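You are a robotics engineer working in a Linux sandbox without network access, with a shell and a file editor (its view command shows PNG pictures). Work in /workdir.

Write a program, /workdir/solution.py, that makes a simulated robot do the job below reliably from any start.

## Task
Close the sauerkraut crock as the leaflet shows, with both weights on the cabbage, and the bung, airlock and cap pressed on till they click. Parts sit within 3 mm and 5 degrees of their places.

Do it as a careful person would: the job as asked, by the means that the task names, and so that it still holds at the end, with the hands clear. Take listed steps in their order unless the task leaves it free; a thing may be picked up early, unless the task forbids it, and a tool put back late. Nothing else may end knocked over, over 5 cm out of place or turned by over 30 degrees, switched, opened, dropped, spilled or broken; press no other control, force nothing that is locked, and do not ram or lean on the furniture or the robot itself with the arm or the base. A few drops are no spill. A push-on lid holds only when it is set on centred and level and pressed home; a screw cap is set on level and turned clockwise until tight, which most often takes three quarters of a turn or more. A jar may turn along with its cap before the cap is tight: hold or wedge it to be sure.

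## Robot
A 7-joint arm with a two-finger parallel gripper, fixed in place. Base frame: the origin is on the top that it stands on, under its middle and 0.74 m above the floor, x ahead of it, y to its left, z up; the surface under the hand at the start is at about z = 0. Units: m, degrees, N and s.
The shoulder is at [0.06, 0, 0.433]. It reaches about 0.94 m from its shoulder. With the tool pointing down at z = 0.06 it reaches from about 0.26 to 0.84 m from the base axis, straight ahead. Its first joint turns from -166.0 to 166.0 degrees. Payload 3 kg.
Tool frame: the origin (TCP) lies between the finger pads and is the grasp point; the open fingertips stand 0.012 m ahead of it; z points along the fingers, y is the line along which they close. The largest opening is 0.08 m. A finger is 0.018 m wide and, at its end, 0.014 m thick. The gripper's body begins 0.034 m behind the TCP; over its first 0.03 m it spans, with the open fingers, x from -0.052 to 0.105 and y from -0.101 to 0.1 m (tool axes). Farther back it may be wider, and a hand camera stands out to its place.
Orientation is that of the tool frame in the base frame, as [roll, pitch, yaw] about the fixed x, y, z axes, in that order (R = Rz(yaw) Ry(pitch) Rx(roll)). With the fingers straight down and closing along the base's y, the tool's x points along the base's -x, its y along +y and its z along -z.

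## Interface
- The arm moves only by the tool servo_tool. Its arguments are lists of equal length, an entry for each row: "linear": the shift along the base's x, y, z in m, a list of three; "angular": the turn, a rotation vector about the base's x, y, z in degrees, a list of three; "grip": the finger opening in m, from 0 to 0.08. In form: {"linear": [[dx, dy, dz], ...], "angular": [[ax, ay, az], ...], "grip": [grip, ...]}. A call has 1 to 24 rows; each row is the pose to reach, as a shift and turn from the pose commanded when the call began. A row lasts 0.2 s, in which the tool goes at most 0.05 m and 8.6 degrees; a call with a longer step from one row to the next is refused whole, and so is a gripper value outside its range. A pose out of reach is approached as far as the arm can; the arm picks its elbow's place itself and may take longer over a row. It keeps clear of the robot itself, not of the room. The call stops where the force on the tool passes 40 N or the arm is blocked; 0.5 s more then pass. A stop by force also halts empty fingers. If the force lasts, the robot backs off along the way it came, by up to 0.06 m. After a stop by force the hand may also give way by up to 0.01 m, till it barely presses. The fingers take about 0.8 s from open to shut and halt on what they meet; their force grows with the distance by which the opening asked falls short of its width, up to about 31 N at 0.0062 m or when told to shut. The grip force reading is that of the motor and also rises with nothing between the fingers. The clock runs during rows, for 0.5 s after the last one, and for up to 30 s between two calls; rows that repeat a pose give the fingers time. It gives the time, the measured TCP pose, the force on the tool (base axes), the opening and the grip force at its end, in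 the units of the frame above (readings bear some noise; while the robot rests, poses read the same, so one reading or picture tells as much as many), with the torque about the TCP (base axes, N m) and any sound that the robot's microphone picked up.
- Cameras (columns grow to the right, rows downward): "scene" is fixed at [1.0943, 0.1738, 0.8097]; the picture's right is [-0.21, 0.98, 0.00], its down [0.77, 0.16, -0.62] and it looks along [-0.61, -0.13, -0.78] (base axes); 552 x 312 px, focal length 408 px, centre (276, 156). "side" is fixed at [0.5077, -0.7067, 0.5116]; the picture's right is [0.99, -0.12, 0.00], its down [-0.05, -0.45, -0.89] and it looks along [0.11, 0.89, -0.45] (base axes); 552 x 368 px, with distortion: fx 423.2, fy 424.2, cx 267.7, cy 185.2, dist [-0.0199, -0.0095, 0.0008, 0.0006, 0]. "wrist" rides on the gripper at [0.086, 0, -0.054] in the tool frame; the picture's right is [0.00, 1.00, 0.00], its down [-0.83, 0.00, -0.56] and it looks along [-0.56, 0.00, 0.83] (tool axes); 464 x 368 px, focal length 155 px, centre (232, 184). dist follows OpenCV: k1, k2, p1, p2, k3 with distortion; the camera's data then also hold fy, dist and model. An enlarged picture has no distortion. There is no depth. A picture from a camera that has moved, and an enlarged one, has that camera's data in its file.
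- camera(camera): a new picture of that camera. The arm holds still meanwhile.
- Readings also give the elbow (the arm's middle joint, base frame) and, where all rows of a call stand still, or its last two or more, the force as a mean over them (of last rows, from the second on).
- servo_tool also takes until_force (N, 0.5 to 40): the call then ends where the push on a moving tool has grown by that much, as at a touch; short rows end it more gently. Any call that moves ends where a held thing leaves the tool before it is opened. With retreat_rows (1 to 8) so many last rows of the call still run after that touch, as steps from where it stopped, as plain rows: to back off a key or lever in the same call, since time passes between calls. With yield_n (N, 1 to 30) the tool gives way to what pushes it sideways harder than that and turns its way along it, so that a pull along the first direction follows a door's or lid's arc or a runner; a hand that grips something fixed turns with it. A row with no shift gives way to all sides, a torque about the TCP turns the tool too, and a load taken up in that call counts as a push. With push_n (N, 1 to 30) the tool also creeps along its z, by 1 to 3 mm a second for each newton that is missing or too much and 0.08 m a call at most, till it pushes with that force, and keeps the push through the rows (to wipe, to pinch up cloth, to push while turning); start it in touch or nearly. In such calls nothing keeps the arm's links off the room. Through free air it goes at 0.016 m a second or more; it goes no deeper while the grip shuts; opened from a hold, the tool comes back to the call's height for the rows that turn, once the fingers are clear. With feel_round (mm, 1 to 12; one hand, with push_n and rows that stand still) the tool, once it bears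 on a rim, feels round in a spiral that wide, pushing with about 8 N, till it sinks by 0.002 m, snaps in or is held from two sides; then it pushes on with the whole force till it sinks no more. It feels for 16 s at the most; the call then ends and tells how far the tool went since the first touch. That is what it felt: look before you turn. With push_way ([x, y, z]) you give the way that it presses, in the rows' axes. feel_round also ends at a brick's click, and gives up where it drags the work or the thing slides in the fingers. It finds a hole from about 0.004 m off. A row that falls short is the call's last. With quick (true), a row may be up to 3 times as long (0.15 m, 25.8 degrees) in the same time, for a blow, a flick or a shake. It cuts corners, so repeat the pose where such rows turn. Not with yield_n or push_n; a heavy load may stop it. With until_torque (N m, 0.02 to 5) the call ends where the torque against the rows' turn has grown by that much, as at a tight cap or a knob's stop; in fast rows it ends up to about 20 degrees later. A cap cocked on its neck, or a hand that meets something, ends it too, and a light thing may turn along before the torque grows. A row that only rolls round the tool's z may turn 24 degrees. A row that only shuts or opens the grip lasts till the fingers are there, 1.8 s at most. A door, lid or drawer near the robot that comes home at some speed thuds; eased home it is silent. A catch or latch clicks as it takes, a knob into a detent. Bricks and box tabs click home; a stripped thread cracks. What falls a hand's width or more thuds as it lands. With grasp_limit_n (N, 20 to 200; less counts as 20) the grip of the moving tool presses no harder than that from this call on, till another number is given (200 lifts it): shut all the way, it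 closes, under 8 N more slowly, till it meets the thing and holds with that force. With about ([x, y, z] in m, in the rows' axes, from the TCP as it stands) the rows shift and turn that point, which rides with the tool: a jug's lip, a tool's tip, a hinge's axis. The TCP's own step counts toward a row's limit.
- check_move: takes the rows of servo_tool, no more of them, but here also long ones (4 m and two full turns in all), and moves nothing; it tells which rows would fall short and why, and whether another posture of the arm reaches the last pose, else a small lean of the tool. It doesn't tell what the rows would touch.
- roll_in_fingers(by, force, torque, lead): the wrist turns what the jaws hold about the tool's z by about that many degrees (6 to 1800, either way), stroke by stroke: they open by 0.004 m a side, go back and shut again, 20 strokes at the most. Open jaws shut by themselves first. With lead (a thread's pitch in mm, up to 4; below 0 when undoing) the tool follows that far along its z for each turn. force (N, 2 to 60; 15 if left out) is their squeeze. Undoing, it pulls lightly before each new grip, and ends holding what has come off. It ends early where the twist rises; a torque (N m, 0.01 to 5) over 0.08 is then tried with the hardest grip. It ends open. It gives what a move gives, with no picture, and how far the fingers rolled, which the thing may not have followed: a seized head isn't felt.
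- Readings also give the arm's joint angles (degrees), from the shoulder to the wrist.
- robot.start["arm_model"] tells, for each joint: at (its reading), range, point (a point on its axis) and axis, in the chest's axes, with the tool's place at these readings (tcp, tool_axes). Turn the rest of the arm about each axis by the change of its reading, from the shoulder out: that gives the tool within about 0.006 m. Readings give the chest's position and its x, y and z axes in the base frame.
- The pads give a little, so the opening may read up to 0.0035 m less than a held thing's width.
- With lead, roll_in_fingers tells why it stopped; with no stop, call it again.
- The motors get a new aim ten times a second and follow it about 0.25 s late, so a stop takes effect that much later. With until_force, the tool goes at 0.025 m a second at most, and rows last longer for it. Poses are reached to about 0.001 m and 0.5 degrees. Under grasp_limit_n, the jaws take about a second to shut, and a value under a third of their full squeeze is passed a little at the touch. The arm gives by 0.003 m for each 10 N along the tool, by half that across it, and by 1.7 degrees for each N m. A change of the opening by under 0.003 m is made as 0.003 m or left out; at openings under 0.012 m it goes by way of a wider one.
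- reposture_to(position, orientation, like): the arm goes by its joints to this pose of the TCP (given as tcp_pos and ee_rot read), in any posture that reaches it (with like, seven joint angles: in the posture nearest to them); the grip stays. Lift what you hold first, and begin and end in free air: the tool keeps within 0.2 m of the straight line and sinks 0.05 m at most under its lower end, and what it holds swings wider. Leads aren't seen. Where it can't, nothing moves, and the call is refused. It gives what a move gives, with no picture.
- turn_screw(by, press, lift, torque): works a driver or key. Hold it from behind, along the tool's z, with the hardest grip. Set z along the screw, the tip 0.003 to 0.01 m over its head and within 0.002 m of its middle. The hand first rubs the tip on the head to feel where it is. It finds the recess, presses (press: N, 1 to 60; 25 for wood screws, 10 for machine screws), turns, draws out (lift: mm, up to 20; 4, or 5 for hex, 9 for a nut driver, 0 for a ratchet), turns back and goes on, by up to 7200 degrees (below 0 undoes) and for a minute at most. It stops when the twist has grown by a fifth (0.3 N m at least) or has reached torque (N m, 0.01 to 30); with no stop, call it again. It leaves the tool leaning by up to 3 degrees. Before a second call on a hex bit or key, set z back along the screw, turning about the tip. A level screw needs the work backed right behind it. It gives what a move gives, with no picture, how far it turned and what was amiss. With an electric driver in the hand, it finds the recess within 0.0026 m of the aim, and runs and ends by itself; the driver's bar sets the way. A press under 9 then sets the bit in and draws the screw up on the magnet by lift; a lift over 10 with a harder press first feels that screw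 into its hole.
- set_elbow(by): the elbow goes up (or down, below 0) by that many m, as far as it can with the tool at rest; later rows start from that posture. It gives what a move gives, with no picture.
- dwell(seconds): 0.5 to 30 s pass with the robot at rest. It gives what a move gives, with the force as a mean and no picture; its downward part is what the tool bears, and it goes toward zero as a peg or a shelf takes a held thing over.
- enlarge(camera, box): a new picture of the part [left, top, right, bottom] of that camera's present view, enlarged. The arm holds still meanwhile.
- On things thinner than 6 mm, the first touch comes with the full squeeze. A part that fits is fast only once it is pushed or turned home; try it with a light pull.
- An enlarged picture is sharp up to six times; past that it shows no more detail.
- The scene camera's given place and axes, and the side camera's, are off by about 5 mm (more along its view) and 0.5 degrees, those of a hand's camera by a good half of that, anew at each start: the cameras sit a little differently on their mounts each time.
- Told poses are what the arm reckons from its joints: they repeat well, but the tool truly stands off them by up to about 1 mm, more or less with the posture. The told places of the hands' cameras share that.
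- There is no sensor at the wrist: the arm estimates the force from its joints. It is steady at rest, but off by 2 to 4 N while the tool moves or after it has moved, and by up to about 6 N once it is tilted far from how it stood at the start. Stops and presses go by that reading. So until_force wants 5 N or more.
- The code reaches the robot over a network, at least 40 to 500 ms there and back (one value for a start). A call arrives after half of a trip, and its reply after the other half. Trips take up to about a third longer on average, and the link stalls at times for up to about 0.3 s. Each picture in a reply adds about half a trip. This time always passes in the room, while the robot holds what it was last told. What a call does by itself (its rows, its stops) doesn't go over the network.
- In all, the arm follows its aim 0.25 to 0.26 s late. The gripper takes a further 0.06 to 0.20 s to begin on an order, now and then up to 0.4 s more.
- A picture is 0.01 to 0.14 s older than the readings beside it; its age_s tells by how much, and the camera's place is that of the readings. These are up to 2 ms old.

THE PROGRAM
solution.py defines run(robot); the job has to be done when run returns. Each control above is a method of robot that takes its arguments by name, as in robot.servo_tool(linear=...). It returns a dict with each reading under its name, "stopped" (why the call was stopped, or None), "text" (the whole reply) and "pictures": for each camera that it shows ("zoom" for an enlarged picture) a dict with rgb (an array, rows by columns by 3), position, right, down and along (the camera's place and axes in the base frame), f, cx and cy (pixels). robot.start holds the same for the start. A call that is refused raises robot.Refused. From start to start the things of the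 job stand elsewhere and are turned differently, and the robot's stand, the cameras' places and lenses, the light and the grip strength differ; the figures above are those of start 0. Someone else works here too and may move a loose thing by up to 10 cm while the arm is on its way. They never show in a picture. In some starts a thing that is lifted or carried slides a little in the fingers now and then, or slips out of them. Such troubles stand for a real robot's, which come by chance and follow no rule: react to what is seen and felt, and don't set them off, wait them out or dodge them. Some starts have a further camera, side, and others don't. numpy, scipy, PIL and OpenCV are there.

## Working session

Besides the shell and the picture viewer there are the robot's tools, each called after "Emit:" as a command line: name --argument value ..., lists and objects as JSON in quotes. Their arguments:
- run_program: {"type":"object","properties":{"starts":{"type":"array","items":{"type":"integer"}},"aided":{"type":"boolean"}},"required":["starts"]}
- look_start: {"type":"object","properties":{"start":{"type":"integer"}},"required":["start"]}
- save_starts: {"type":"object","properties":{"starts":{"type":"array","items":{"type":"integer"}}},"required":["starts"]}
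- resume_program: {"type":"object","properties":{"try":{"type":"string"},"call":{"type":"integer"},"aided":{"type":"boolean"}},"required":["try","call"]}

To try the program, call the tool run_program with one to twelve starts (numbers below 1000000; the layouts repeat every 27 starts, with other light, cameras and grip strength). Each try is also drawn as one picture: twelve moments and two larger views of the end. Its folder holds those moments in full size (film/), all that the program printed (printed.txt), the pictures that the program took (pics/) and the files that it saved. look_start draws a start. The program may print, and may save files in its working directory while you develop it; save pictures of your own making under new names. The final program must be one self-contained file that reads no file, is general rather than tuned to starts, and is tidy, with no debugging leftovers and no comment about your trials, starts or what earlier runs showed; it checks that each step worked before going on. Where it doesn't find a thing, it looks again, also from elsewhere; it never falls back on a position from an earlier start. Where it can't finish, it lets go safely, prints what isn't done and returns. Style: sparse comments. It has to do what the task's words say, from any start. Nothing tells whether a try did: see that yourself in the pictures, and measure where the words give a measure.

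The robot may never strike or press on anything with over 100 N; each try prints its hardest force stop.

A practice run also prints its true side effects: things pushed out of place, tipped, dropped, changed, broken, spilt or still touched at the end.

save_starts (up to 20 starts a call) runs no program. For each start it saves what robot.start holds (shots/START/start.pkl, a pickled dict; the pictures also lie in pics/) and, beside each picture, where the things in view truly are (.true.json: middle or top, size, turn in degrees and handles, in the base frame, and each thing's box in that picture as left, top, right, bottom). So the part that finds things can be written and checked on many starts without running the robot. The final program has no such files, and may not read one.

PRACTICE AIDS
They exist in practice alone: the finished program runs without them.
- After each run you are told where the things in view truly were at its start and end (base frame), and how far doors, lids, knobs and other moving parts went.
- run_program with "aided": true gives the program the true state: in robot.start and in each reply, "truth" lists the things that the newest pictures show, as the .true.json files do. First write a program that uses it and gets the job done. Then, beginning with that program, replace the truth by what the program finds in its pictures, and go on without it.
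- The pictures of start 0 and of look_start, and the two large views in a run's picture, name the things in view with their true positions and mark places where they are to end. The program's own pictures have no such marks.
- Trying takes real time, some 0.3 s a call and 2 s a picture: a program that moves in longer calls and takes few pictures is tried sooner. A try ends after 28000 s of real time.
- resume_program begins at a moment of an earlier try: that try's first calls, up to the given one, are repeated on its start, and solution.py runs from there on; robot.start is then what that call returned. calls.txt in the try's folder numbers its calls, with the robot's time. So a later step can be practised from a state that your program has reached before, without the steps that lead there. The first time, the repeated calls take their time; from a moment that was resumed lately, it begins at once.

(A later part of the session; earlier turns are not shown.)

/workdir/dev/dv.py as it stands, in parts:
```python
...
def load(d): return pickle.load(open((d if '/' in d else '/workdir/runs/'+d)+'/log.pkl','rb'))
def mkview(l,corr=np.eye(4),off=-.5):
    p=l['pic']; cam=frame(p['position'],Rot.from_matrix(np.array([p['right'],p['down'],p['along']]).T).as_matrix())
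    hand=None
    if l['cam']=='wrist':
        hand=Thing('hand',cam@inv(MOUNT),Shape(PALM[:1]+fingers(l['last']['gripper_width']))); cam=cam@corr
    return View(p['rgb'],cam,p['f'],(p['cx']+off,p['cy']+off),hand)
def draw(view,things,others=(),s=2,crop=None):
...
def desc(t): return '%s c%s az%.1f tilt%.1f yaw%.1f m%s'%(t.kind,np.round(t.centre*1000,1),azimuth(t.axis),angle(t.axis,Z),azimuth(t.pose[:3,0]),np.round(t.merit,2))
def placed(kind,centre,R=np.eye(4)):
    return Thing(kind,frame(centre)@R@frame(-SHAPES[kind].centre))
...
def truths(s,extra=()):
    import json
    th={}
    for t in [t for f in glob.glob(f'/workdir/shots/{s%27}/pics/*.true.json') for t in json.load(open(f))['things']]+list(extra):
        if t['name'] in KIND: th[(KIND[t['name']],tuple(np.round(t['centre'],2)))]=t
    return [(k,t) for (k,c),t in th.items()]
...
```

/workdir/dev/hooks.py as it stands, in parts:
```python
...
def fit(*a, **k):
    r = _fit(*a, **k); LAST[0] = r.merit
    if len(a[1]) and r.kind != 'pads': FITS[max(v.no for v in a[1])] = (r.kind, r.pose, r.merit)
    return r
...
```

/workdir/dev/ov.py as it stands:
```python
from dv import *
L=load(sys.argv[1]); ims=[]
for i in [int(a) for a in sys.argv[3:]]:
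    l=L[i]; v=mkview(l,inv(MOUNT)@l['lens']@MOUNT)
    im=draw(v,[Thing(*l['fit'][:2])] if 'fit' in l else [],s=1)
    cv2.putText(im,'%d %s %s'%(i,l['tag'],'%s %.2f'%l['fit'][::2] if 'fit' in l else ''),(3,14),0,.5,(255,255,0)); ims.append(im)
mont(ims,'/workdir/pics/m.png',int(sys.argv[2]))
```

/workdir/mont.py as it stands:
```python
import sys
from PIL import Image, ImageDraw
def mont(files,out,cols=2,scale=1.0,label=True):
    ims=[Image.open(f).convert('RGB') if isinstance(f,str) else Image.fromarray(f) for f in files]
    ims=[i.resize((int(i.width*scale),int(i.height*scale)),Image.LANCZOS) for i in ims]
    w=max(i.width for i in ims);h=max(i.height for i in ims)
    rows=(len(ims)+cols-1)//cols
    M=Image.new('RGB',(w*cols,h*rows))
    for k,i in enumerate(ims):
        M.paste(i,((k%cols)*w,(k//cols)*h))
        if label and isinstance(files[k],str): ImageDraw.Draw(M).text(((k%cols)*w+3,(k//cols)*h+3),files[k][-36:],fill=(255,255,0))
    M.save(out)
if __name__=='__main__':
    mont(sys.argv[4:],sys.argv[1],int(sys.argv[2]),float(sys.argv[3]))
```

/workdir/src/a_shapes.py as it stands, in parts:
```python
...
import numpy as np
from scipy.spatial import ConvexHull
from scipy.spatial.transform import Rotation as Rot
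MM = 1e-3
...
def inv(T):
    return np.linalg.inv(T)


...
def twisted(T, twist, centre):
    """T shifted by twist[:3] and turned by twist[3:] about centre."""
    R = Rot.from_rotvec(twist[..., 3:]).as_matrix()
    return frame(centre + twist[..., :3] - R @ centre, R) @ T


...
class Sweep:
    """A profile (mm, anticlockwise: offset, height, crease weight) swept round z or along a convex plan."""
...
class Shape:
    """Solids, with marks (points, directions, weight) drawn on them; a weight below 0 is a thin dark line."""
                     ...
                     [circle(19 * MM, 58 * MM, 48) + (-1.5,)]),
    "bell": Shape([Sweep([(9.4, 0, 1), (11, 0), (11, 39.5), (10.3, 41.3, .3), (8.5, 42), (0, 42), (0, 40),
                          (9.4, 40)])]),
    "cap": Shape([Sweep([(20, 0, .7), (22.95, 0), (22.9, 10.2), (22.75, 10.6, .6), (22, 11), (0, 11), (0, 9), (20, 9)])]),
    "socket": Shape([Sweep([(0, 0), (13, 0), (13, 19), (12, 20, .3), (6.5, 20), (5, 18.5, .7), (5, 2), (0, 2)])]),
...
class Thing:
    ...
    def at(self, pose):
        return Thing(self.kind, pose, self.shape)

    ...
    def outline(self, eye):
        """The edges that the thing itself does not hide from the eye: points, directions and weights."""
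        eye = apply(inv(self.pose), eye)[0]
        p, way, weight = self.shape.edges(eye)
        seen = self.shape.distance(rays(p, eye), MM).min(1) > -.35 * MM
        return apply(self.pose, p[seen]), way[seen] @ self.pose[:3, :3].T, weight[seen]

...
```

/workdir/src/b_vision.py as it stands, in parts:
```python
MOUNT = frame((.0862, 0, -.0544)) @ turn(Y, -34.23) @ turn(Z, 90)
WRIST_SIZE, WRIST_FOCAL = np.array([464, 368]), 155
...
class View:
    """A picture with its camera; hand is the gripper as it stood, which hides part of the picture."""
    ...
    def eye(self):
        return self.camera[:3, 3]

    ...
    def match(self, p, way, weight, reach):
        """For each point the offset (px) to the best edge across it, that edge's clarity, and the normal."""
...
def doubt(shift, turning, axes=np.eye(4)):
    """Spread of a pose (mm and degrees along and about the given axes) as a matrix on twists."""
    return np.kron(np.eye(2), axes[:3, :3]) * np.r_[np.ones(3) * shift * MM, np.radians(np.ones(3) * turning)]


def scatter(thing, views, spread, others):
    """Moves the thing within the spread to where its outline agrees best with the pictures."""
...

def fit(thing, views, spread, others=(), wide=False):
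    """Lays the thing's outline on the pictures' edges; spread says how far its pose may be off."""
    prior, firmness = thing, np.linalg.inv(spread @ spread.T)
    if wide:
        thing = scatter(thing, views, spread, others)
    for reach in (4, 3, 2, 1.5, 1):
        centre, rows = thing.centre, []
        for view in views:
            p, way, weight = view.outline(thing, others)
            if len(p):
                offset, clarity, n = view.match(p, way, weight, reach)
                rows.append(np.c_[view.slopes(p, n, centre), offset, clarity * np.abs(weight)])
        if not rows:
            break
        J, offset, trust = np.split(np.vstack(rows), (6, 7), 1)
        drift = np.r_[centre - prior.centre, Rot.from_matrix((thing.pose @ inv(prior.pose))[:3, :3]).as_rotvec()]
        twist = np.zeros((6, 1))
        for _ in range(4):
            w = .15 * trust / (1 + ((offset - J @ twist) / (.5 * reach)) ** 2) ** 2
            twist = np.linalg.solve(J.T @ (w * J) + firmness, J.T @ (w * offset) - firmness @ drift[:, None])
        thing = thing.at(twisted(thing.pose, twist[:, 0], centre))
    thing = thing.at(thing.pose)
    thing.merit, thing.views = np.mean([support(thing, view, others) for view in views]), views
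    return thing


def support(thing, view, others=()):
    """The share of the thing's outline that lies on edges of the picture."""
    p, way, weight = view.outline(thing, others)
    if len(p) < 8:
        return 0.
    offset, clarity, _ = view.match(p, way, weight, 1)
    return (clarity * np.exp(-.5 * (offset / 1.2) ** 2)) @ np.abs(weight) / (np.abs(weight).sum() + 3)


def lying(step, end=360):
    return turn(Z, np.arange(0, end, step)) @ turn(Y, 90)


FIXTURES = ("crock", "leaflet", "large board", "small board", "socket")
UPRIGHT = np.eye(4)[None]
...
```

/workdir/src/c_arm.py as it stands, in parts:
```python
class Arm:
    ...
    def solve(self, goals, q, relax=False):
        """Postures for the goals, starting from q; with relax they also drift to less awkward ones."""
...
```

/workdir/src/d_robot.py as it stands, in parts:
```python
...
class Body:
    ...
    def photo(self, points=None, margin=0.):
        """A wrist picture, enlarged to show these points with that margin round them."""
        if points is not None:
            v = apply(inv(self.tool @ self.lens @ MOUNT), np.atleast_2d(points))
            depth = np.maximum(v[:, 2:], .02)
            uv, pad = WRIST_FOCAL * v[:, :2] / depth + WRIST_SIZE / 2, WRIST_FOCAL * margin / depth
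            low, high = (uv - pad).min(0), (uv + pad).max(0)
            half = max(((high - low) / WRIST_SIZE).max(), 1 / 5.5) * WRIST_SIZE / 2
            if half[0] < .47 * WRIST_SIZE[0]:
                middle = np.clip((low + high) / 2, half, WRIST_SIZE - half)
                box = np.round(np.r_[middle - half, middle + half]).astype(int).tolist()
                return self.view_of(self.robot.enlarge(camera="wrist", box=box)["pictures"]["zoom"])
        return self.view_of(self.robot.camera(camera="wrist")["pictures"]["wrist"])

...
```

View /workdir/pics/m.png

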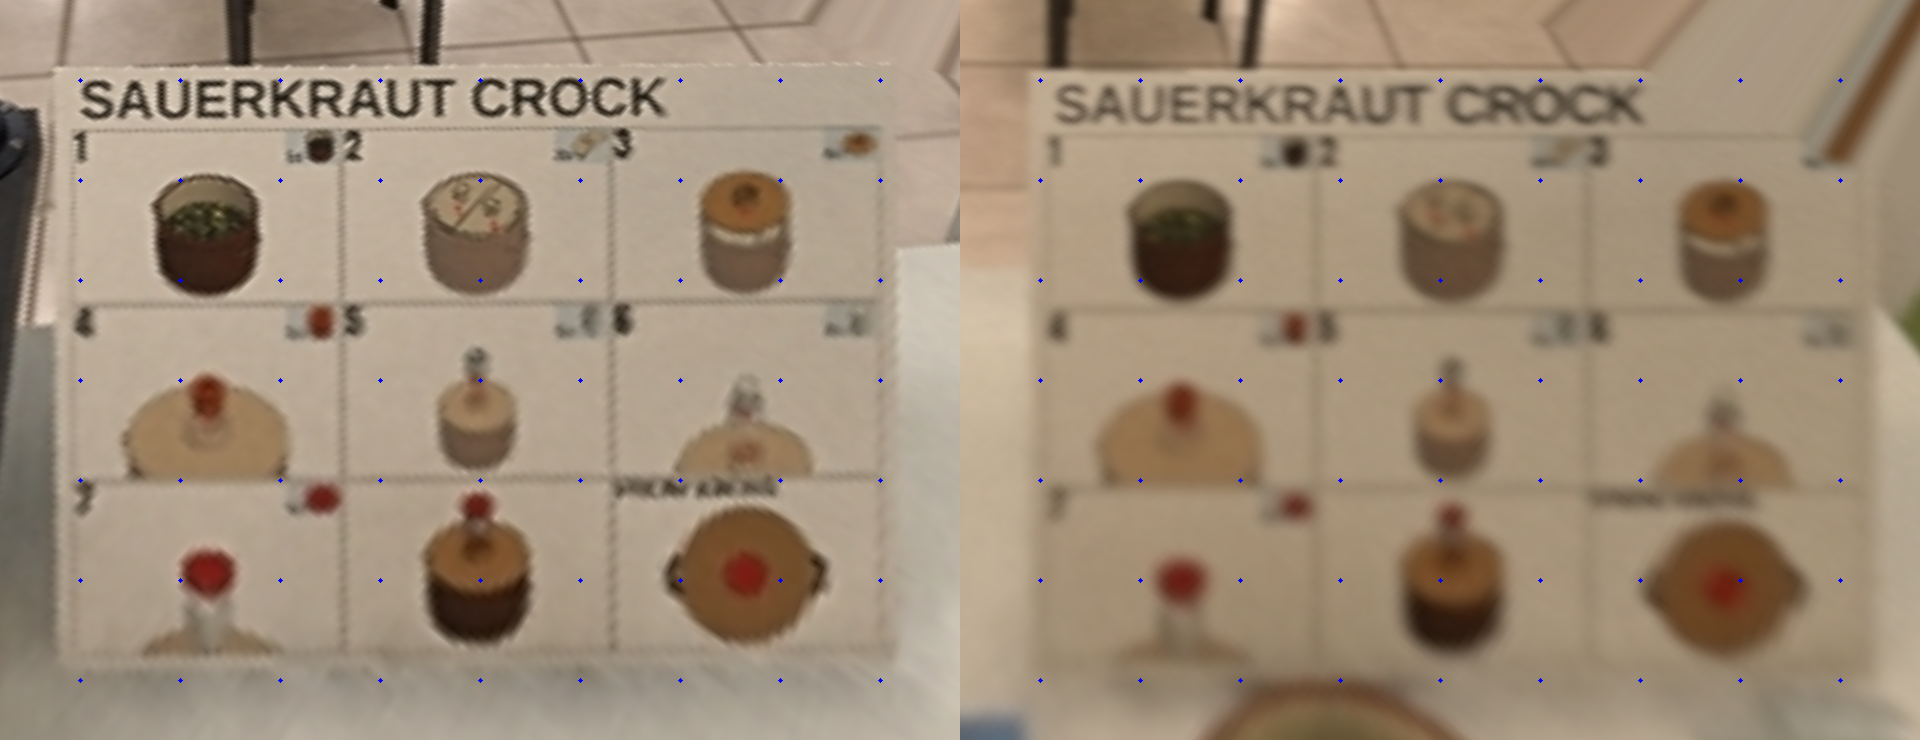

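```bash
cd /workdir && python3 dev/ov.py 008_start6 3 62 63 64 65 66 67
```

```text
(no output)
```

View /workdir/pics/m.png

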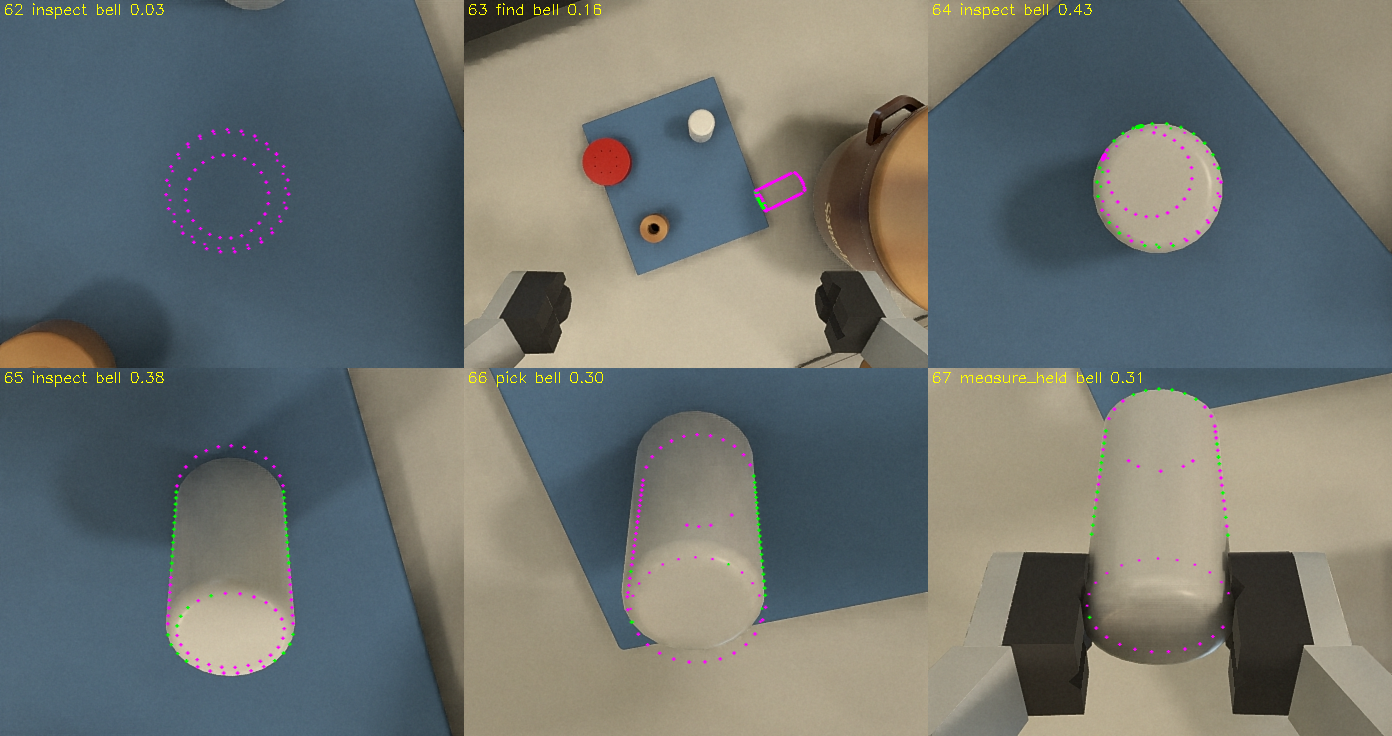

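```bash
cd /workdir && cat > dev/t1.py <<'E'
from dv import *
L=load('008_start6')
V={i:mkview(L[i],inv(MOUNT)@L[i]['lens']@MOUNT) for i in range(62,68)}
print([t for t in L[65]['truth'] if 'bell' in t['name']])
t=placed('bell',np.array([.267,.234,.029]))
ims=[]
f=fit(t,[V[64],V[65],V[66]],doubt(2,3),wide=True); print(desc(f))
for i in (64,65,66): ims.append(draw(V[i],[t],s=2,crop=450))
for i in (64,65,66): ims.append(draw(V[i],[f],s=2,crop=450))
mont(ims,'/workdir/pics/m.png',3)
E
cd dev && python3 t1.py
```

```text
[{'name': 'airlock bell', 'centre': [0.267, 0.234, 0.029], 'size': [0.023, 0.022, 0.042], 'yaw': 57.0, 'tilt': 0, 'foot_top_z': [0.008, 0.05]}]
bell c[266.4 233.4  30.3] az-61.7 tilt0.1 yaw0.0 m0.4
```

View /workdir/pics/m.png

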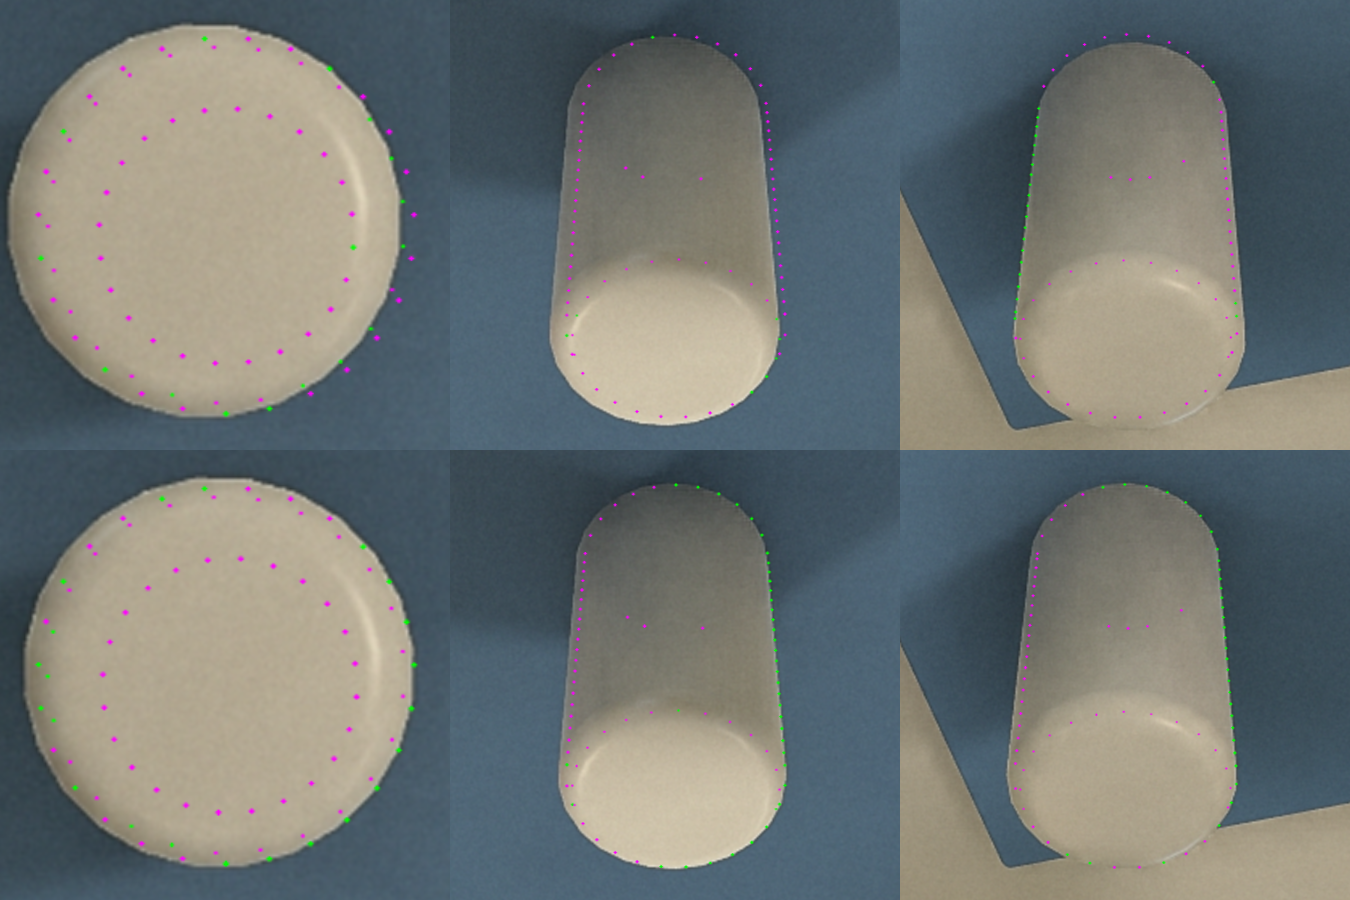

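```bash
cd /workdir && cat > dev/t2.py <<'E'
from dv import *
import collections
S=collections.defaultdict(set)
for s in range(20):
    for k,t in truths(s):
        if t['tilt']==0 or t['tilt']==90: S[k].add(tuple(t['size'])+(t['tilt'],))
for k in S: print(k,sorted(S[k]))
L=load('008_start6')
V={i:mkview(L[i],inv(MOUNT)@L[i]['lens']@MOUNT) for i in range(62,68)}
def bell(r0,r1,a,h):
    return Shape([Sweep([(r0-1.6, 0, 1), (r0, 0), (r1, h-a), (r1-.3*a, h-.3*a, .3), (r1-a, h), (0, h), (0, 20), (r0-1.6, 20)])])
t=placed('bell',np.array([.2664,.2334,.029]))
res=[]
for r0 in (10.8,11.1,11.4):
  for r1 in (11.1,11.3,11.5,11.7):
    for a in (1.5,2.5):
        b=Thing('bell',t.pose,bell(r0,r1,a,42))
        f=fit(b,[V[64],V[65],V[66]],doubt(1,1)); res.append((f.merit,r0,r1,a,desc(f),f))
res.sort(key=lambda r:-r[0])
for r in res[:6]: print(r[:5])
f=res[0][5]
mont([draw(V[i],[f],s=2,crop=450) for i in (64,65,66)],'/workdir/pics/m.png',3)
E
cd dev && python3 t2.py
```

```text
crock [(0.178, 0.152, 0.115, 0)]
weight [(0.06, 0.124, 0.031, 0)]
cover [(0.152, 0.152, 0.033, 0)]
bell [(0.023, 0.022, 0.042, 0), (0.023, 0.022, 0.042, 90)]
bung [(0.031, 0.031, 0.028, 0)]
airlock [(0.038, 0.038, 0.088, 90)]
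cap [(0.046, 0.046, 0.011, 0)]
leaflet [(0.42, 0.193, 0.265, 0)]
small board [(0.14, 0.16, 0.028, 0)]
large board [(0.17, 0.3, 0.008, 0)]
(np.float64(0.5137212696064214), 10.8, 11.3, 1.5, 'bell c[266.2 233.4  29.7] az-137.3 tilt0.4 yaw-0.0 m0.51')
(np.float64(0.5024881408887691), 11.1, 11.3, 1.5, 'bell c[266.1 233.3  29.9] az-135.9 tilt0.2 yaw-0.0 m0.5')
(np.float64(0.5011029982298091), 10.8, 11.5, 1.5, 'bell c[266.2 233.3  29.5] az-112.2 tilt0.5 yaw-0.0 m0.5')
(np.float64(0.48274130713837554), 11.4, 11.5, 1.5, 'bell c[266.2 233.   29.5] az95.2 tilt0.2 yaw-0.0 m0.48')
(np.float64(0.4758262734573469), 10.8, 11.5, 2.5, 'bell c[266.  233.3  29.1] az-116.2 tilt0.4 yaw-0.0 m0.48')
(np.float64(0.4704119013461853), 11.4, 11.3, 1.5, 'bell c[266.1 233.4  29.9] az-110.0 tilt0.7 yaw-0.0 m0.47')
```

View /workdir/pics/m.png

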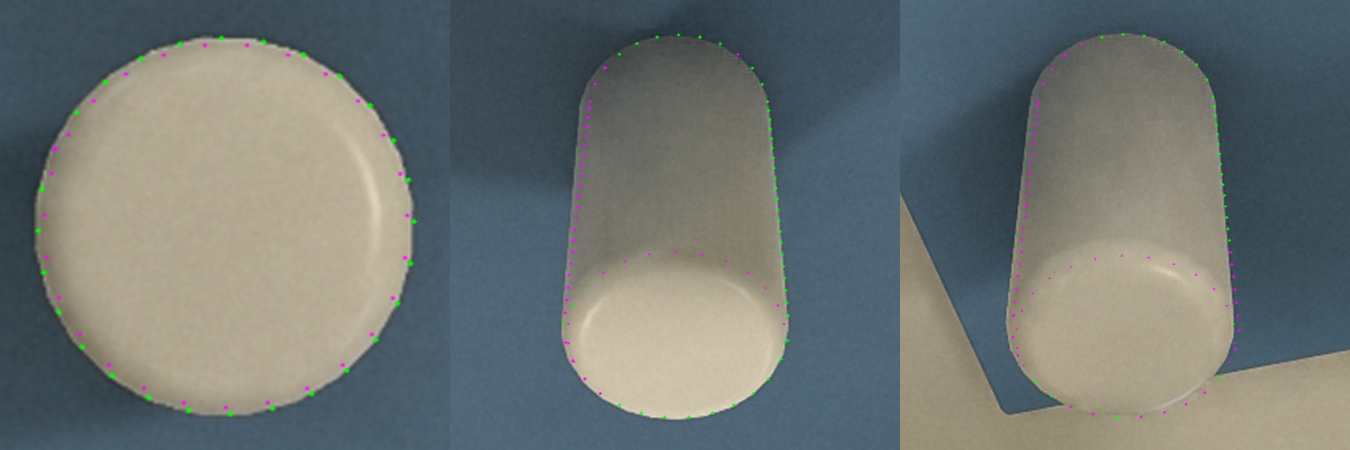

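```bash
cd /workdir && python3 - <<'E'
import re
s=open('src/b_vision.py').read()
a=s.index('def fit(thing'); b=s.index('def lying(')
s=s[:a]+'''def fit(thing, views, spread, others=(), wide=False):
    """Lays the thing's outline on the pictures' edges; spread says how far its pose may be off.

    Each of several pictures may also be off by a small shift of its own, as the arm's readings are.
    """
    prior, count = thing, len(views)
    firmness = block_diag(np.linalg.inv(spread @ spread.T), np.eye(3 * count) / ((.4 if count > 1 else .01) * MM) ** 2)
    slips = np.zeros((count, 3))
    if wide:
        thing = scatter(thing, views, spread, others)
    for reach in (4, 3, 2, 1.5, 1):
        centre, rows = thing.centre, []
        for view, slip, which in zip(views, slips, np.eye(count)):
            p, way, weight = view.outline(thing, others)
            if len(p):
                offset, clarity, n = view.match(p + slip, way, weight, reach)
                slopes = view.slopes(p, n, centre)
                rows.append(np.c_[slopes, np.kron(which, slopes[:, :3]), offset, clarity * np.abs(weight)])
        if not rows:
            break
        J, offset, trust = np.split(np.vstack(rows), (-2, -1), 1)
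        swing = Rot.from_matrix((thing.pose @ inv(prior.pose))[:3, :3]).as_rotvec()
        drift = np.r_[centre - prior.centre, swing, slips.ravel()][:, None]
        step = 0 * drift
        for _ in range(4):
            w = .15 * trust / (1 + ((offset - J @ step) / (.5 * reach)) ** 2) ** 2
            step = np.linalg.solve(J.T @ (w * J) + firmness, J.T @ (w * offset) - firmness @ drift)
        thing = thing.at(twisted(thing.pose, step[:6, 0], centre))
        slips += step[6:].reshape(-1, 3)
    thing = thing.at(thing.pose)
    thing.merit, thing.views = np.mean([support(thing, v, others, slip) for v, slip in zip(views, slips)]), views
    return thing


def support(thing, view, others=(), slip=0):
    """The share of the thing's outline that lies on edges of the picture."""
    p, way, weight = view.outline(thing, others)
    if len(p) < 8:
        return 0.
    offset, clarity, _ = view.match(p + slip, way, weight, 1)
    return (clarity * np.exp(-.5 * (offset / 1.2) ** 2)) @ np.abs(weight) / (np.abs(weight).sum() + 3)


'''+s[b:]
open('src/b_vision.py','w').write(s)
s=open('src/a_shapes.py').read()
s=s.replace("from scipy.spatial import ConvexHull","from scipy.linalg import block_diag\nfrom scipy.spatial import ConvexHull")
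open('src/a_shapes.py','w').write(s)
s=open('dev/dv.py').read()
s+='''
def lview(l,dist=None,ppm=3300):
    v=mkview(l,inv(MOUNT)@l['lens']@MOUNT)
    if dist is not None:
        if np.ndim(dist): dist=np.linalg.norm(v.eye-dist)
        k=ppm*dist/v.focal
        if k<1:
            im=cv2.warpAffine(v.rgb,np.array([[k,0,0],[0,k,0]]),tuple((v.size*k).astype(int)),flags=cv2.INTER_LINEAR)
            v=View(im,v.camera,v.focal*k,v.middle*k,v.hand)
    return v
'''
open('dev/dv.py','w').write(s)
E
cat > dev/t2.py <<'E'
from dv import *
L=load('008_start6')
def bell(r0,r1,a,h,zm=None):
    return Shape([Sweep([(r0-1.6, 0, 1), (r0, 0), (r1, h-a), (r1-.3*a, h-.3*a, .3), (r1-a, h), (0, h), (0, 20), (r0-1.6, 20)])])
t=placed('bell',np.array([.2664,.2334,.029]))
V={i:lview(L[i],t.centre,9000) for i in range(62,68)}
res=[]
for r0 in (10.9,11.2,11.4):
  for r1 in (11.2,11.35,11.5):
    for a in (1.5,2.5,3.2):
        b=Thing('bell',t.pose,bell(r0,r1,a,42))
        f=fit(b,[V[64],V[65],V[66]],doubt(1,1)); res.append((f.merit,r0,r1,a,desc(f),f))
res.sort(key=lambda r:-r[0])
for r in res[:6]: print(r[:5])
f=res[0][5]
mont([draw(V[i],[fit(f,[V[i]],doubt(.5,.01))],s=2,crop=450) for i in (64,65,66)],'/workdir/pics/m.png',3)
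E
cd dev && python3 t2.py
```

```text
(np.float64(0.7499353506238037), 11.4, 11.5, 3.2, 'bell c[266.2 233.4  30.2] az-134.8 tilt0.1 yaw0.0 m0.75')
(np.float64(0.7254988724922047), 11.4, 11.35, 2.5, 'bell c[266.2 233.4  30.2] az-91.9 tilt0.2 yaw-0.0 m0.73')
(np.float64(0.7168252583054865), 11.4, 11.35, 3.2, 'bell c[266.2 233.4  30.3] az-124.9 tilt0.2 yaw-0.0 m0.72')
(np.float64(0.7061874970881373), 11.4, 11.5, 2.5, 'bell c[266.2 233.4  29.9] az-28.4 tilt0.2 yaw0.0 m0.71')
(np.float64(0.6915590204533508), 11.4, 11.35, 1.5, 'bell c[266.3 233.4  29.5] az-140.3 tilt0.2 yaw-0.0 m0.69')
(np.float64(0.6574785844853631), 11.2, 11.5, 2.5, 'bell c[266.3 233.4  29.9] az142.5 tilt0.1 yaw-0.0 m0.66')
```

View /workdir/pics/m.png

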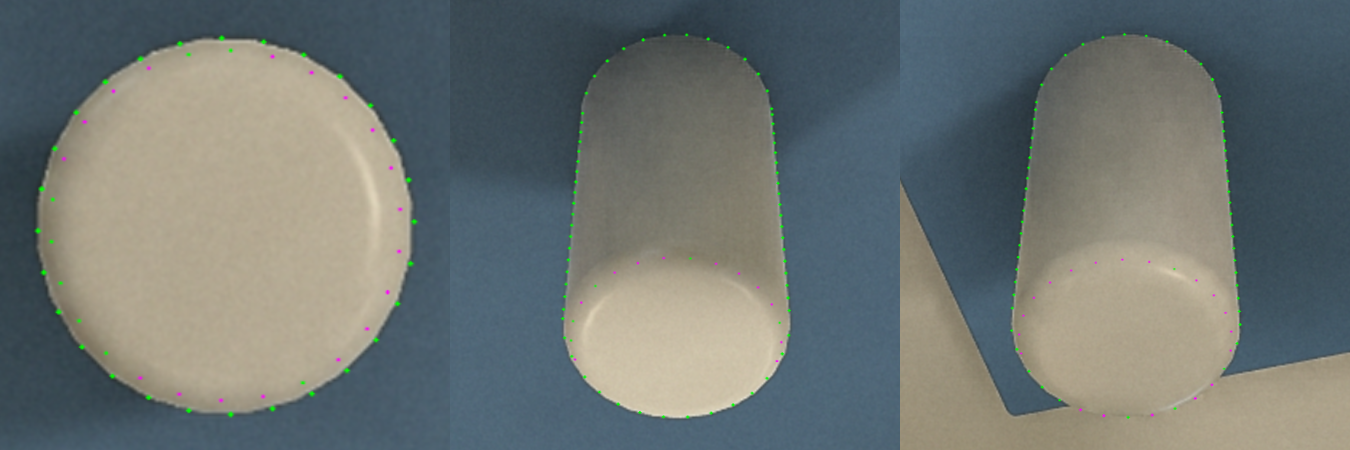

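```bash
cd /workdir && cat > dev/t3.py <<'E'
from dv import *
for r in sorted(glob.glob('/workdir/runs/0*')):
    try: L=load(r)
    except Exception: continue
    last={}
    for i,l in enumerate(L):
        if not isinstance(l,dict): continue
        for t in l.get('truth') or []:
            if 'weight' in t['name']: continue
            c=np.array(t['centre'])
            if t['name'] in last and np.linalg.norm(c-last[t['name']][1])>.004 and c[2]<.06 : print(r[-12:],t['name'],'pic',last[t['name']][0],'->',i,l.get('tag'),last[t['name']][1]*1000,c*1000,'tcp',np.array(l['last']['tcp_pos'])*1000)
            last[t['name']]=(i,c)
E
cd dev && python3 t3.py; ls ../runs; cat ../runs/008_start6/calls.txt | sed -n 225,245p | cut -c1-220
```

```text
002_start0
003_start0
004_start12
004_start4
005_start1
005_start10
005_start11
005_start13
005_start15
005_start17
005_start19
005_start27
005_start3
005_start6
005_start7
005_start9
006_start6
007_start3
007_start6
008_start6
225 345.4 s servo_tool
226 346.2 s servo_tool
227 347.1 s servo_tool
228 347.9 s servo_tool
229 348.7 s servo_tool
230 349.5 s servo_tool
231 350.9 s servo_tool
232 352.3 s servo_tool
233 354.1 s reposture_to
234 355.6 s reposture_to
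235 355.7 s enlarge
236 357.7 s reposture_to
237 359.2 s reposture_to
238 359.4 s enlarge
239 361.8 s reposture_to
240 362.8 s reposture_to
241 362.9 s enlarge
242 364.8 s reposture_to
243 364.9 s enlarge
244 369.8 s reposture_to
245 369.9 s enlargeTraceback (most recent call last):
  File "/workdir/dev/t3.py", line 9, in <module>
    if 'weight' in t['name']: continue
                   ~^^^^^^^^
TypeError: string indices must be integers, not 'str'
```

```bash
cd /workdir/dev && sed -i "s/for r in sorted(glob.glob('\/workdir\/runs\/0\*')):/for r in sorted(glob.glob('\/workdir\/runs\/00[4-9]*')):/" t3.py && python3 t3.py; python3 - <<'E'
from dv import *
L=load('008_start6')
for i,l in enumerate(L):
    b=[t['centre'] for t in l['truth'] if 'bell' in t['name']]
    if b: print(i,l['n'],l['tag'],b[0],np.array(l['last']['tcp_pos']))
E
```

```text
0 4 calibrate [0.314, 0.211, 0.029] [0.41 0.15 0.52]
1 6 survey [0.314, 0.211, 0.029] [0.41 0.15 0.52]
2 7 survey [0.314, 0.211, 0.029] [0.41 0.15 0.52]
3 9 survey [0.314, 0.211, 0.029] [0.32 0.32 0.52]
4 10 survey [0.314, 0.211, 0.029] [0.32 0.32 0.52]
5 11 survey [0.314, 0.211, 0.029] [0.32 0.32 0.52]
6 12 survey [0.314, 0.211, 0.029] [0.32 0.32 0.52]
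7 15 survey [0.314, 0.211, 0.029] [0.36 0.6  0.27]
8 18 survey [0.314, 0.211, 0.029] [0.34 0.19 0.27]
9 19 survey [0.314, 0.211, 0.029] [0.34 0.19 0.27]
10 21 inspect [0.314, 0.211, 0.029] [0.44 0.38 0.26]
11 24 inspect [0.314, 0.211, 0.029] [0.34 0.34 0.25]
12 26 inspect [0.314, 0.211, 0.029] [0.27 0.53 0.15]
13 29 inspect [0.314, 0.211, 0.029] [0.2  0.52 0.15]
14 32 pick [0.314, 0.211, 0.029] [0.23 0.55 0.09]
15 38 measure_held [0.314, 0.211, 0.029] [0.23 0.55 0.09]
16 41 measure_held [0.314, 0.211, 0.029] [0.37 0.37 0.17]
17 42  [0.314, 0.211, 0.029] [0.37 0.37 0.17]
18 52 inspect [0.314, 0.211, 0.029] [0.41 0.36 0.21]
19 54 inspect [0.314, 0.211, 0.029] [0.36 0.37 0.22]
20 56 inspect [0.314, 0.211, 0.029] [0.28 0.62 0.15]
21 58 inspect [0.314, 0.211, 0.029] [0.2  0.62 0.15]
22 61 pick [0.314, 0.211, 0.029] [0.24 0.63 0.09]
23 67 measure_held [0.314, 0.211, 0.029] [0.24 0.63 0.09]
24 70 measure_held [0.314, 0.211, 0.029] [0.42 0.38 0.17]
25 71  [0.314, 0.211, 0.029] [0.42 0.38 0.17]
26 82 inspect [0.314, 0.211, 0.029] [0.46 0.4  0.21]
27 84 inspect [0.314, 0.211, 0.029] [0.42 0.38 0.22]
28 86 inspect [0.314, 0.211, 0.029] [0.42 0.56 0.17]
29 88 inspect [0.314, 0.211, 0.029] [0.33 0.58 0.16]
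30 91 pick [0.314, 0.211, 0.029] [0.39 0.58 0.09]
31 97 measure_held [0.314, 0.211, 0.029] [0.39 0.58 0.09]
32 100 measure_held [0.314, 0.211, 0.029] [0.47 0.4  0.22]
33 101  [0.314, 0.211, 0.029] [0.47 0.4  0.22]
34 110 inspect [0.314, 0.211, 0.029] [0.43 0.37 0.27]
35 112 inspect [0.314, 0.211, 0.029] [0.34 0.36 0.26]
36 116 inspect [0.314, 0.211, 0.029] [0.29 0.2  0.09]
37 120 inspect [0.314, 0.211, 0.029] [0.25 0.23 0.1 ]
38 123 pick [0.314, 0.211, 0.029] [0.26 0.23 0.09]
39 129 measure_held [0.314, 0.211, 0.029] [0.26 0.23 0.09]
40 134 measure_held [0.314, 0.211, 0.029] [0.39 0.38 0.2 ]
41 135  [0.314, 0.211, 0.029] [0.39 0.38 0.2 ]
42 142 measure_held [0.314, 0.211, 0.029] [0.39 0.38 0.2 ]
43 143  [0.314, 0.211, 0.029] [0.39 0.38 0.2 ]
44 145 measure_held [0.314, 0.211, 0.029] [0.39 0.38 0.2 ]
45 146  [0.314, 0.211, 0.029] [0.39 0.38 0.2 ]
46 156 inspect [0.314, 0.211, 0.029] [0.42 0.41 0.21]
47 159 inspect [0.314, 0.211, 0.029] [0.39 0.38 0.22]
48 162 press [0.314, 0.211, 0.029] [0.4  0.38 0.19]
49 179 inspect [0.314, 0.211, 0.029] [0.43 0.41 0.21]
50 182 inspect [0.314, 0.211, 0.029] [0.39 0.38 0.22]
51 185 inspect [0.314, 0.211, 0.029] [0.45 0.21 0.11]
52 188 inspect [0.314, 0.211, 0.029] [0.42 0.18 0.11]
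53 191 pick [0.314, 0.211, 0.029] [0.41 0.18 0.08]
54 197 measure_held [0.314, 0.211, 0.029] [0.41 0.2  0.08]
55 202 measure_held [0.314, 0.211, 0.029] [0.4  0.39 0.24]
56 203  [0.314, 0.211, 0.029] [0.4  0.39 0.24]
57 212 inspect [0.314, 0.211, 0.029] [0.4  0.42 0.31]
58 215 inspect [0.314, 0.211, 0.029] [0.38 0.36 0.31]
59 218 press [0.314, 0.211, 0.029] [0.4  0.38 0.26]
60 235 inspect [0.314, 0.211, 0.029] [0.42 0.42 0.31]
61 238 inspect [0.314, 0.211, 0.029] [0.38 0.36 0.32]
62 241 inspect [0.267, 0.234, 0.029] [0.35 0.2  0.11]
63 243 find [0.267, 0.234, 0.029] [0.35 0.2  0.22]
64 245 inspect [0.267, 0.234, 0.029] [0.3  0.21 0.11]
65 249 inspect [0.267, 0.234, 0.029] [0.26 0.24 0.12]
66 255 pick [0.267, 0.234, 0.029] [0.27 0.23 0.11]
67 261 measure_held [0.266, 0.234, 0.085] [0.27 0.23 0.11]Traceback (most recent call last):
  File "/workdir/dev/t3.py", line 9, in <module>
    if 'weight' in t['name']: continue
                   ~^^^^^^^^
TypeError: string indices must be integers, not 'str'
```

```bash
cd /workdir && python3 - <<'E'
s=open('src/a_shapes.py').read()
a=s.index('    "bell": Shape('); b=s.index('    "cap": Shape(')
s=s[:a]+'''    "bell": Shape([Sweep([(9.8, 0, 1), (11.4, 0), (11.45, 39.7), (10.8, 41.3, .2), (9.2, 42), (0, 42), (0, 20),
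                          (9.8, 20)])]),
'''+s[b:]
open('src/a_shapes.py','w').write(s)
s=open('src/d_robot.py').read()
s=s.replace("half = max(((high - low) / WRIST_SIZE).max(), 1 / 5.5) * WRIST_SIZE / 2","zoom = min(5.5, 3.5 * depth.mean() / MM / WRIST_FOCAL, 1 / ((high - low) / WRIST_SIZE).max())\n            half = WRIST_SIZE / 2 / zoom")
s=s.replace("if half[0] < .47 * WRIST_SIZE[0]:","if zoom > 1.06:")
open('src/d_robot.py','w').write(s)
E
cd dev; export OMP_NUM_THREADS=1; (python3 seektest.py 0 > /tmp/s0.txt 2>&1 &) ; python3 seektest.py 1 > /tmp/s1.txt 2>&1; sleep 20; cat /tmp/s0.txt /tmp/s1.txt | cut -c1-330
```

```text
_start12 crock 0.65/0.30 e5 2s; leaflet 0.53/0.30 e2 4s; large b 0.55/0.30 e-1 2s; small b 0.48/0.18 e3 1s; cover 0.78/0.11 e3 1s; weight 0.85/0.77 e3 5s; weight 0.77/0.21 e3 5s; socket 0.81/0.00 e-1 0s; cap 0.76/0.10 e2 1s; bung 0.75/0.00 e2 2s; airlock 0.64/0.16 e5 5s; bell 0.89/0.40 e2 4s; 
5_start1 crock 0.70/0.25 e3 2s; leaflet 0.69/0.37 e2 4s; large b 0.88/0.35 e3 2s; small b 0.53/0.12 e4 1s; cover 0.86/0.10 e3 1s; weight 0.88/0.74 e3 3s; weight 0.74/0.30 e3 3s; socket 0.80/0.00 e-1 1s; cap 0.80/0.10 e3 1s; bung 0.83/0.00 e3 2s; airlock 0.63/0.36 e3 5s; bell 0.94/0.35 e3 4s; 
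_start11 crock 0.63/0.23 e1 2s; leaflet 0.65/0.34 e1 4s; large b 0.78/0.33 e1 2s; small b 0.74/0.32 e1 1s; cover 0.84/0.10 e1 1s; weight 0.88/0.69 e1 4s; weight 0.69/0.27 e1 4s; socket 0.82/0.00 e-1 0s; cap 0.91/0.09 e1 1s; bung 0.75/0.00 e1 2s; airlock 0.53/0.35 e0 5s; bell 0.77/0.29 e1 3s; 
_start15 crock 0.57/0.24 e3 2s; leaflet 0.56/0.32 e-1 3s; large b 0.44/0.32 e4 1s; small b 0.54/0.16 e1 1s; cover 0.77/0.07 e1 1s; weight 0.77/0.77 e4 3s; weight 0.77/0.28 e3 4s; socket 0.86/0.00 e-1 0s; cap 0.88/0.02 e3 1s; bung 0.79/0.00 e4 2s; airlock 0.66/0.35 e1 5s; bell 0.81/0.46 e2 4s; 
_start19 crock 0.73/0.21 e4 2s; leaflet 0.58/0.31 e8 3s; large b 0.55/0.29 e3 2s; small b 0.57/0.12 e2 1s; cover 0.62/0.06 e3 1s; weight 0.82/0.79 e1 4s; weight 0.79/0.00 e1 4s; socket 0.76/0.00 e-1 0s; cap 0.70/0.04 e2 1s; bung 0.82/0.00 e3 2s; airlock 0.39/0.26 e3 5s; bell 0.76/0.36 e5 4s; 
5_start3 crock 0.60/0.27 e4 2s; leaflet 0.52/0.31 e5 3s; large b 0.87/0.34 e4 2s; small b 0.79/0.21 e3 1s; cover 0.86/0.04 e3 1s; weight 0.90/0.88 e4 3s; weight 0.88/0.31 e4 3s; socket 0.04/0.03 e-1 0s; cap 0.82/0.00 e4 0s; bung 0.83/0.00 e4 1s; airlock 0.16/0.12 e53!!! 2s; bell 0.49/0.38 e98!!! 1s; 
5_start7 crock 0.44/0.27 e8 2s; leaflet 0.58/0.29 e7 3s; large b 0.72/0.33 e5 1s; small b 0.77/0.14 e4 1s; cover 0.82/0.08 e5 1s; weight 0.90/0.66 e5 3s; weight 0.66/0.21 e5 3s; socket 0.75/0.07 e-1 0s; cap 0.92/0.10 e5 1s; bung 0.75/0.00 e5 1s; airlock 0.33/0.23 e8 4s; bell 0.85/0.40 e5 3s; 
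4_start4 crock 0.67/0.30 e5 2s; leaflet 0.62/0.34 e5 4s; large b 0.78/0.35 e5 2s; small b 0.78/0.10 e5 1s; cover 0.76/0.08 e5 1s; weight 0.88/0.84 e4 5s; weight 0.84/0.25 e5 5s; socket 0.87/0.00 e-1 0s; cap 0.88/0.00 e5 1s; bung 0.84/0.00 e4 2s; airlock 0.59/0.29 e5 5s; bell 0.92/0.43 e5 4s; 
_start10 crock 0.52/0.24 e10 2s; leaflet 0.58/0.29 e1 4s; large b 0.82/0.33 e3 2s; small b 0.80/0.12 e2 1s; cover 0.80/0.09 e3 2s; weight 0.86/0.75 e3 5s; weight 0.75/0.25 e3 4s; socket 0.78/0.00 e-1 0s; cap 0.74/0.09 e3 1s; bung 0.80/0.00 e2 2s; airlock 0.43/0.19 e4 5s; bell 0.91/0.33 e1 4s; 
_start13 crock 0.73/0.27 e7 2s; leaflet 0.65/0.33 e6 4s; large b 0.82/0.40 e6 2s; small b 0.64/0.13 e6 1s; cover 0.85/0.11 e6 1s; weight 0.91/0.90 e6 4s; weight 0.90/0.10 e6 3s; socket 0.79/0.00 e-1 0s; cap 0.81/0.01 e6 1s; bung 0.82/0.18 e5 1s; airlock 0.66/0.37 e6 4s; bell 0.76/0.40 e6 3s; 
_start17 crock 0.59/0.41 e5 2s; leaflet 0.61/0.37 e3 4s; large b 0.76/0.39 e3 2s; small b 0.74/0.13 e2 1s; cover 0.86/0.00 e3 1s; weight 0.92/0.75 e4 5s; weight 0.75/0.29 e3 4s; socket 0.84/0.00 e-1 0s; cap 0.85/0.03 e3 1s; bung 0.81/0.13 e3 1s; airlock 0.61/0.20 e3 4s; bell 0.93/0.37 e2 3s; 
_start27 crock 0.50/0.32 e9 1s; leaflet 0.49/0.28 e1 3s; large b 0.69/0.38 e3 1s; small b 0.87/0.09 e1 1s; cover 0.83/0.11 e3 1s; weight 0.86/0.80 e3 4s; weight 0.80/0.26 e3 3s; socket 0.75/0.00 e-1 0s; cap 0.80/0.09 e2 0s; bung 0.72/0.00 e1 1s; airlock 0.64/0.37 e2 4s; bell 0.69/0.46 e3 3s; 
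5_start6 crock 0.72/0.31 e5 1s; leaflet 0.68/0.33 e5 4s; large b 0.71/0.43 e-1 2s; small b 0.70/0.11 e4 1s; cover 0.82/0.12 e5 1s; weight 0.91/0.89 e5 4s; weight 0.89/0.24 e6 4s; socket 0.86/0.00 e-1 0s; cap 0.90/0.08 e6 1s; bung 0.85/0.03 e5 2s; airlock 0.58/0.33 e5 4s; bell 0.93/0.43 e5 4s; 
5_start9 crock 0.58/0.31 e5 2s; leaflet 0.58/0.30 e8 4s; large b 0.64/0.40 e-1 1s; small b 0.67/0.13 e4 1s; cover 0.67/0.11 e3 1s; weight 0.86/0.79 e4 4s; weight 0.79/0.26 e4 3s; socket 0.83/0.00 e-1 0s; cap 0.82/0.06 e3 1s; bung 0.79/0.00 e4 1s; airlock 0.39/0.28 e7 4s; bell 0.81/0.48 e4 3s; 
```

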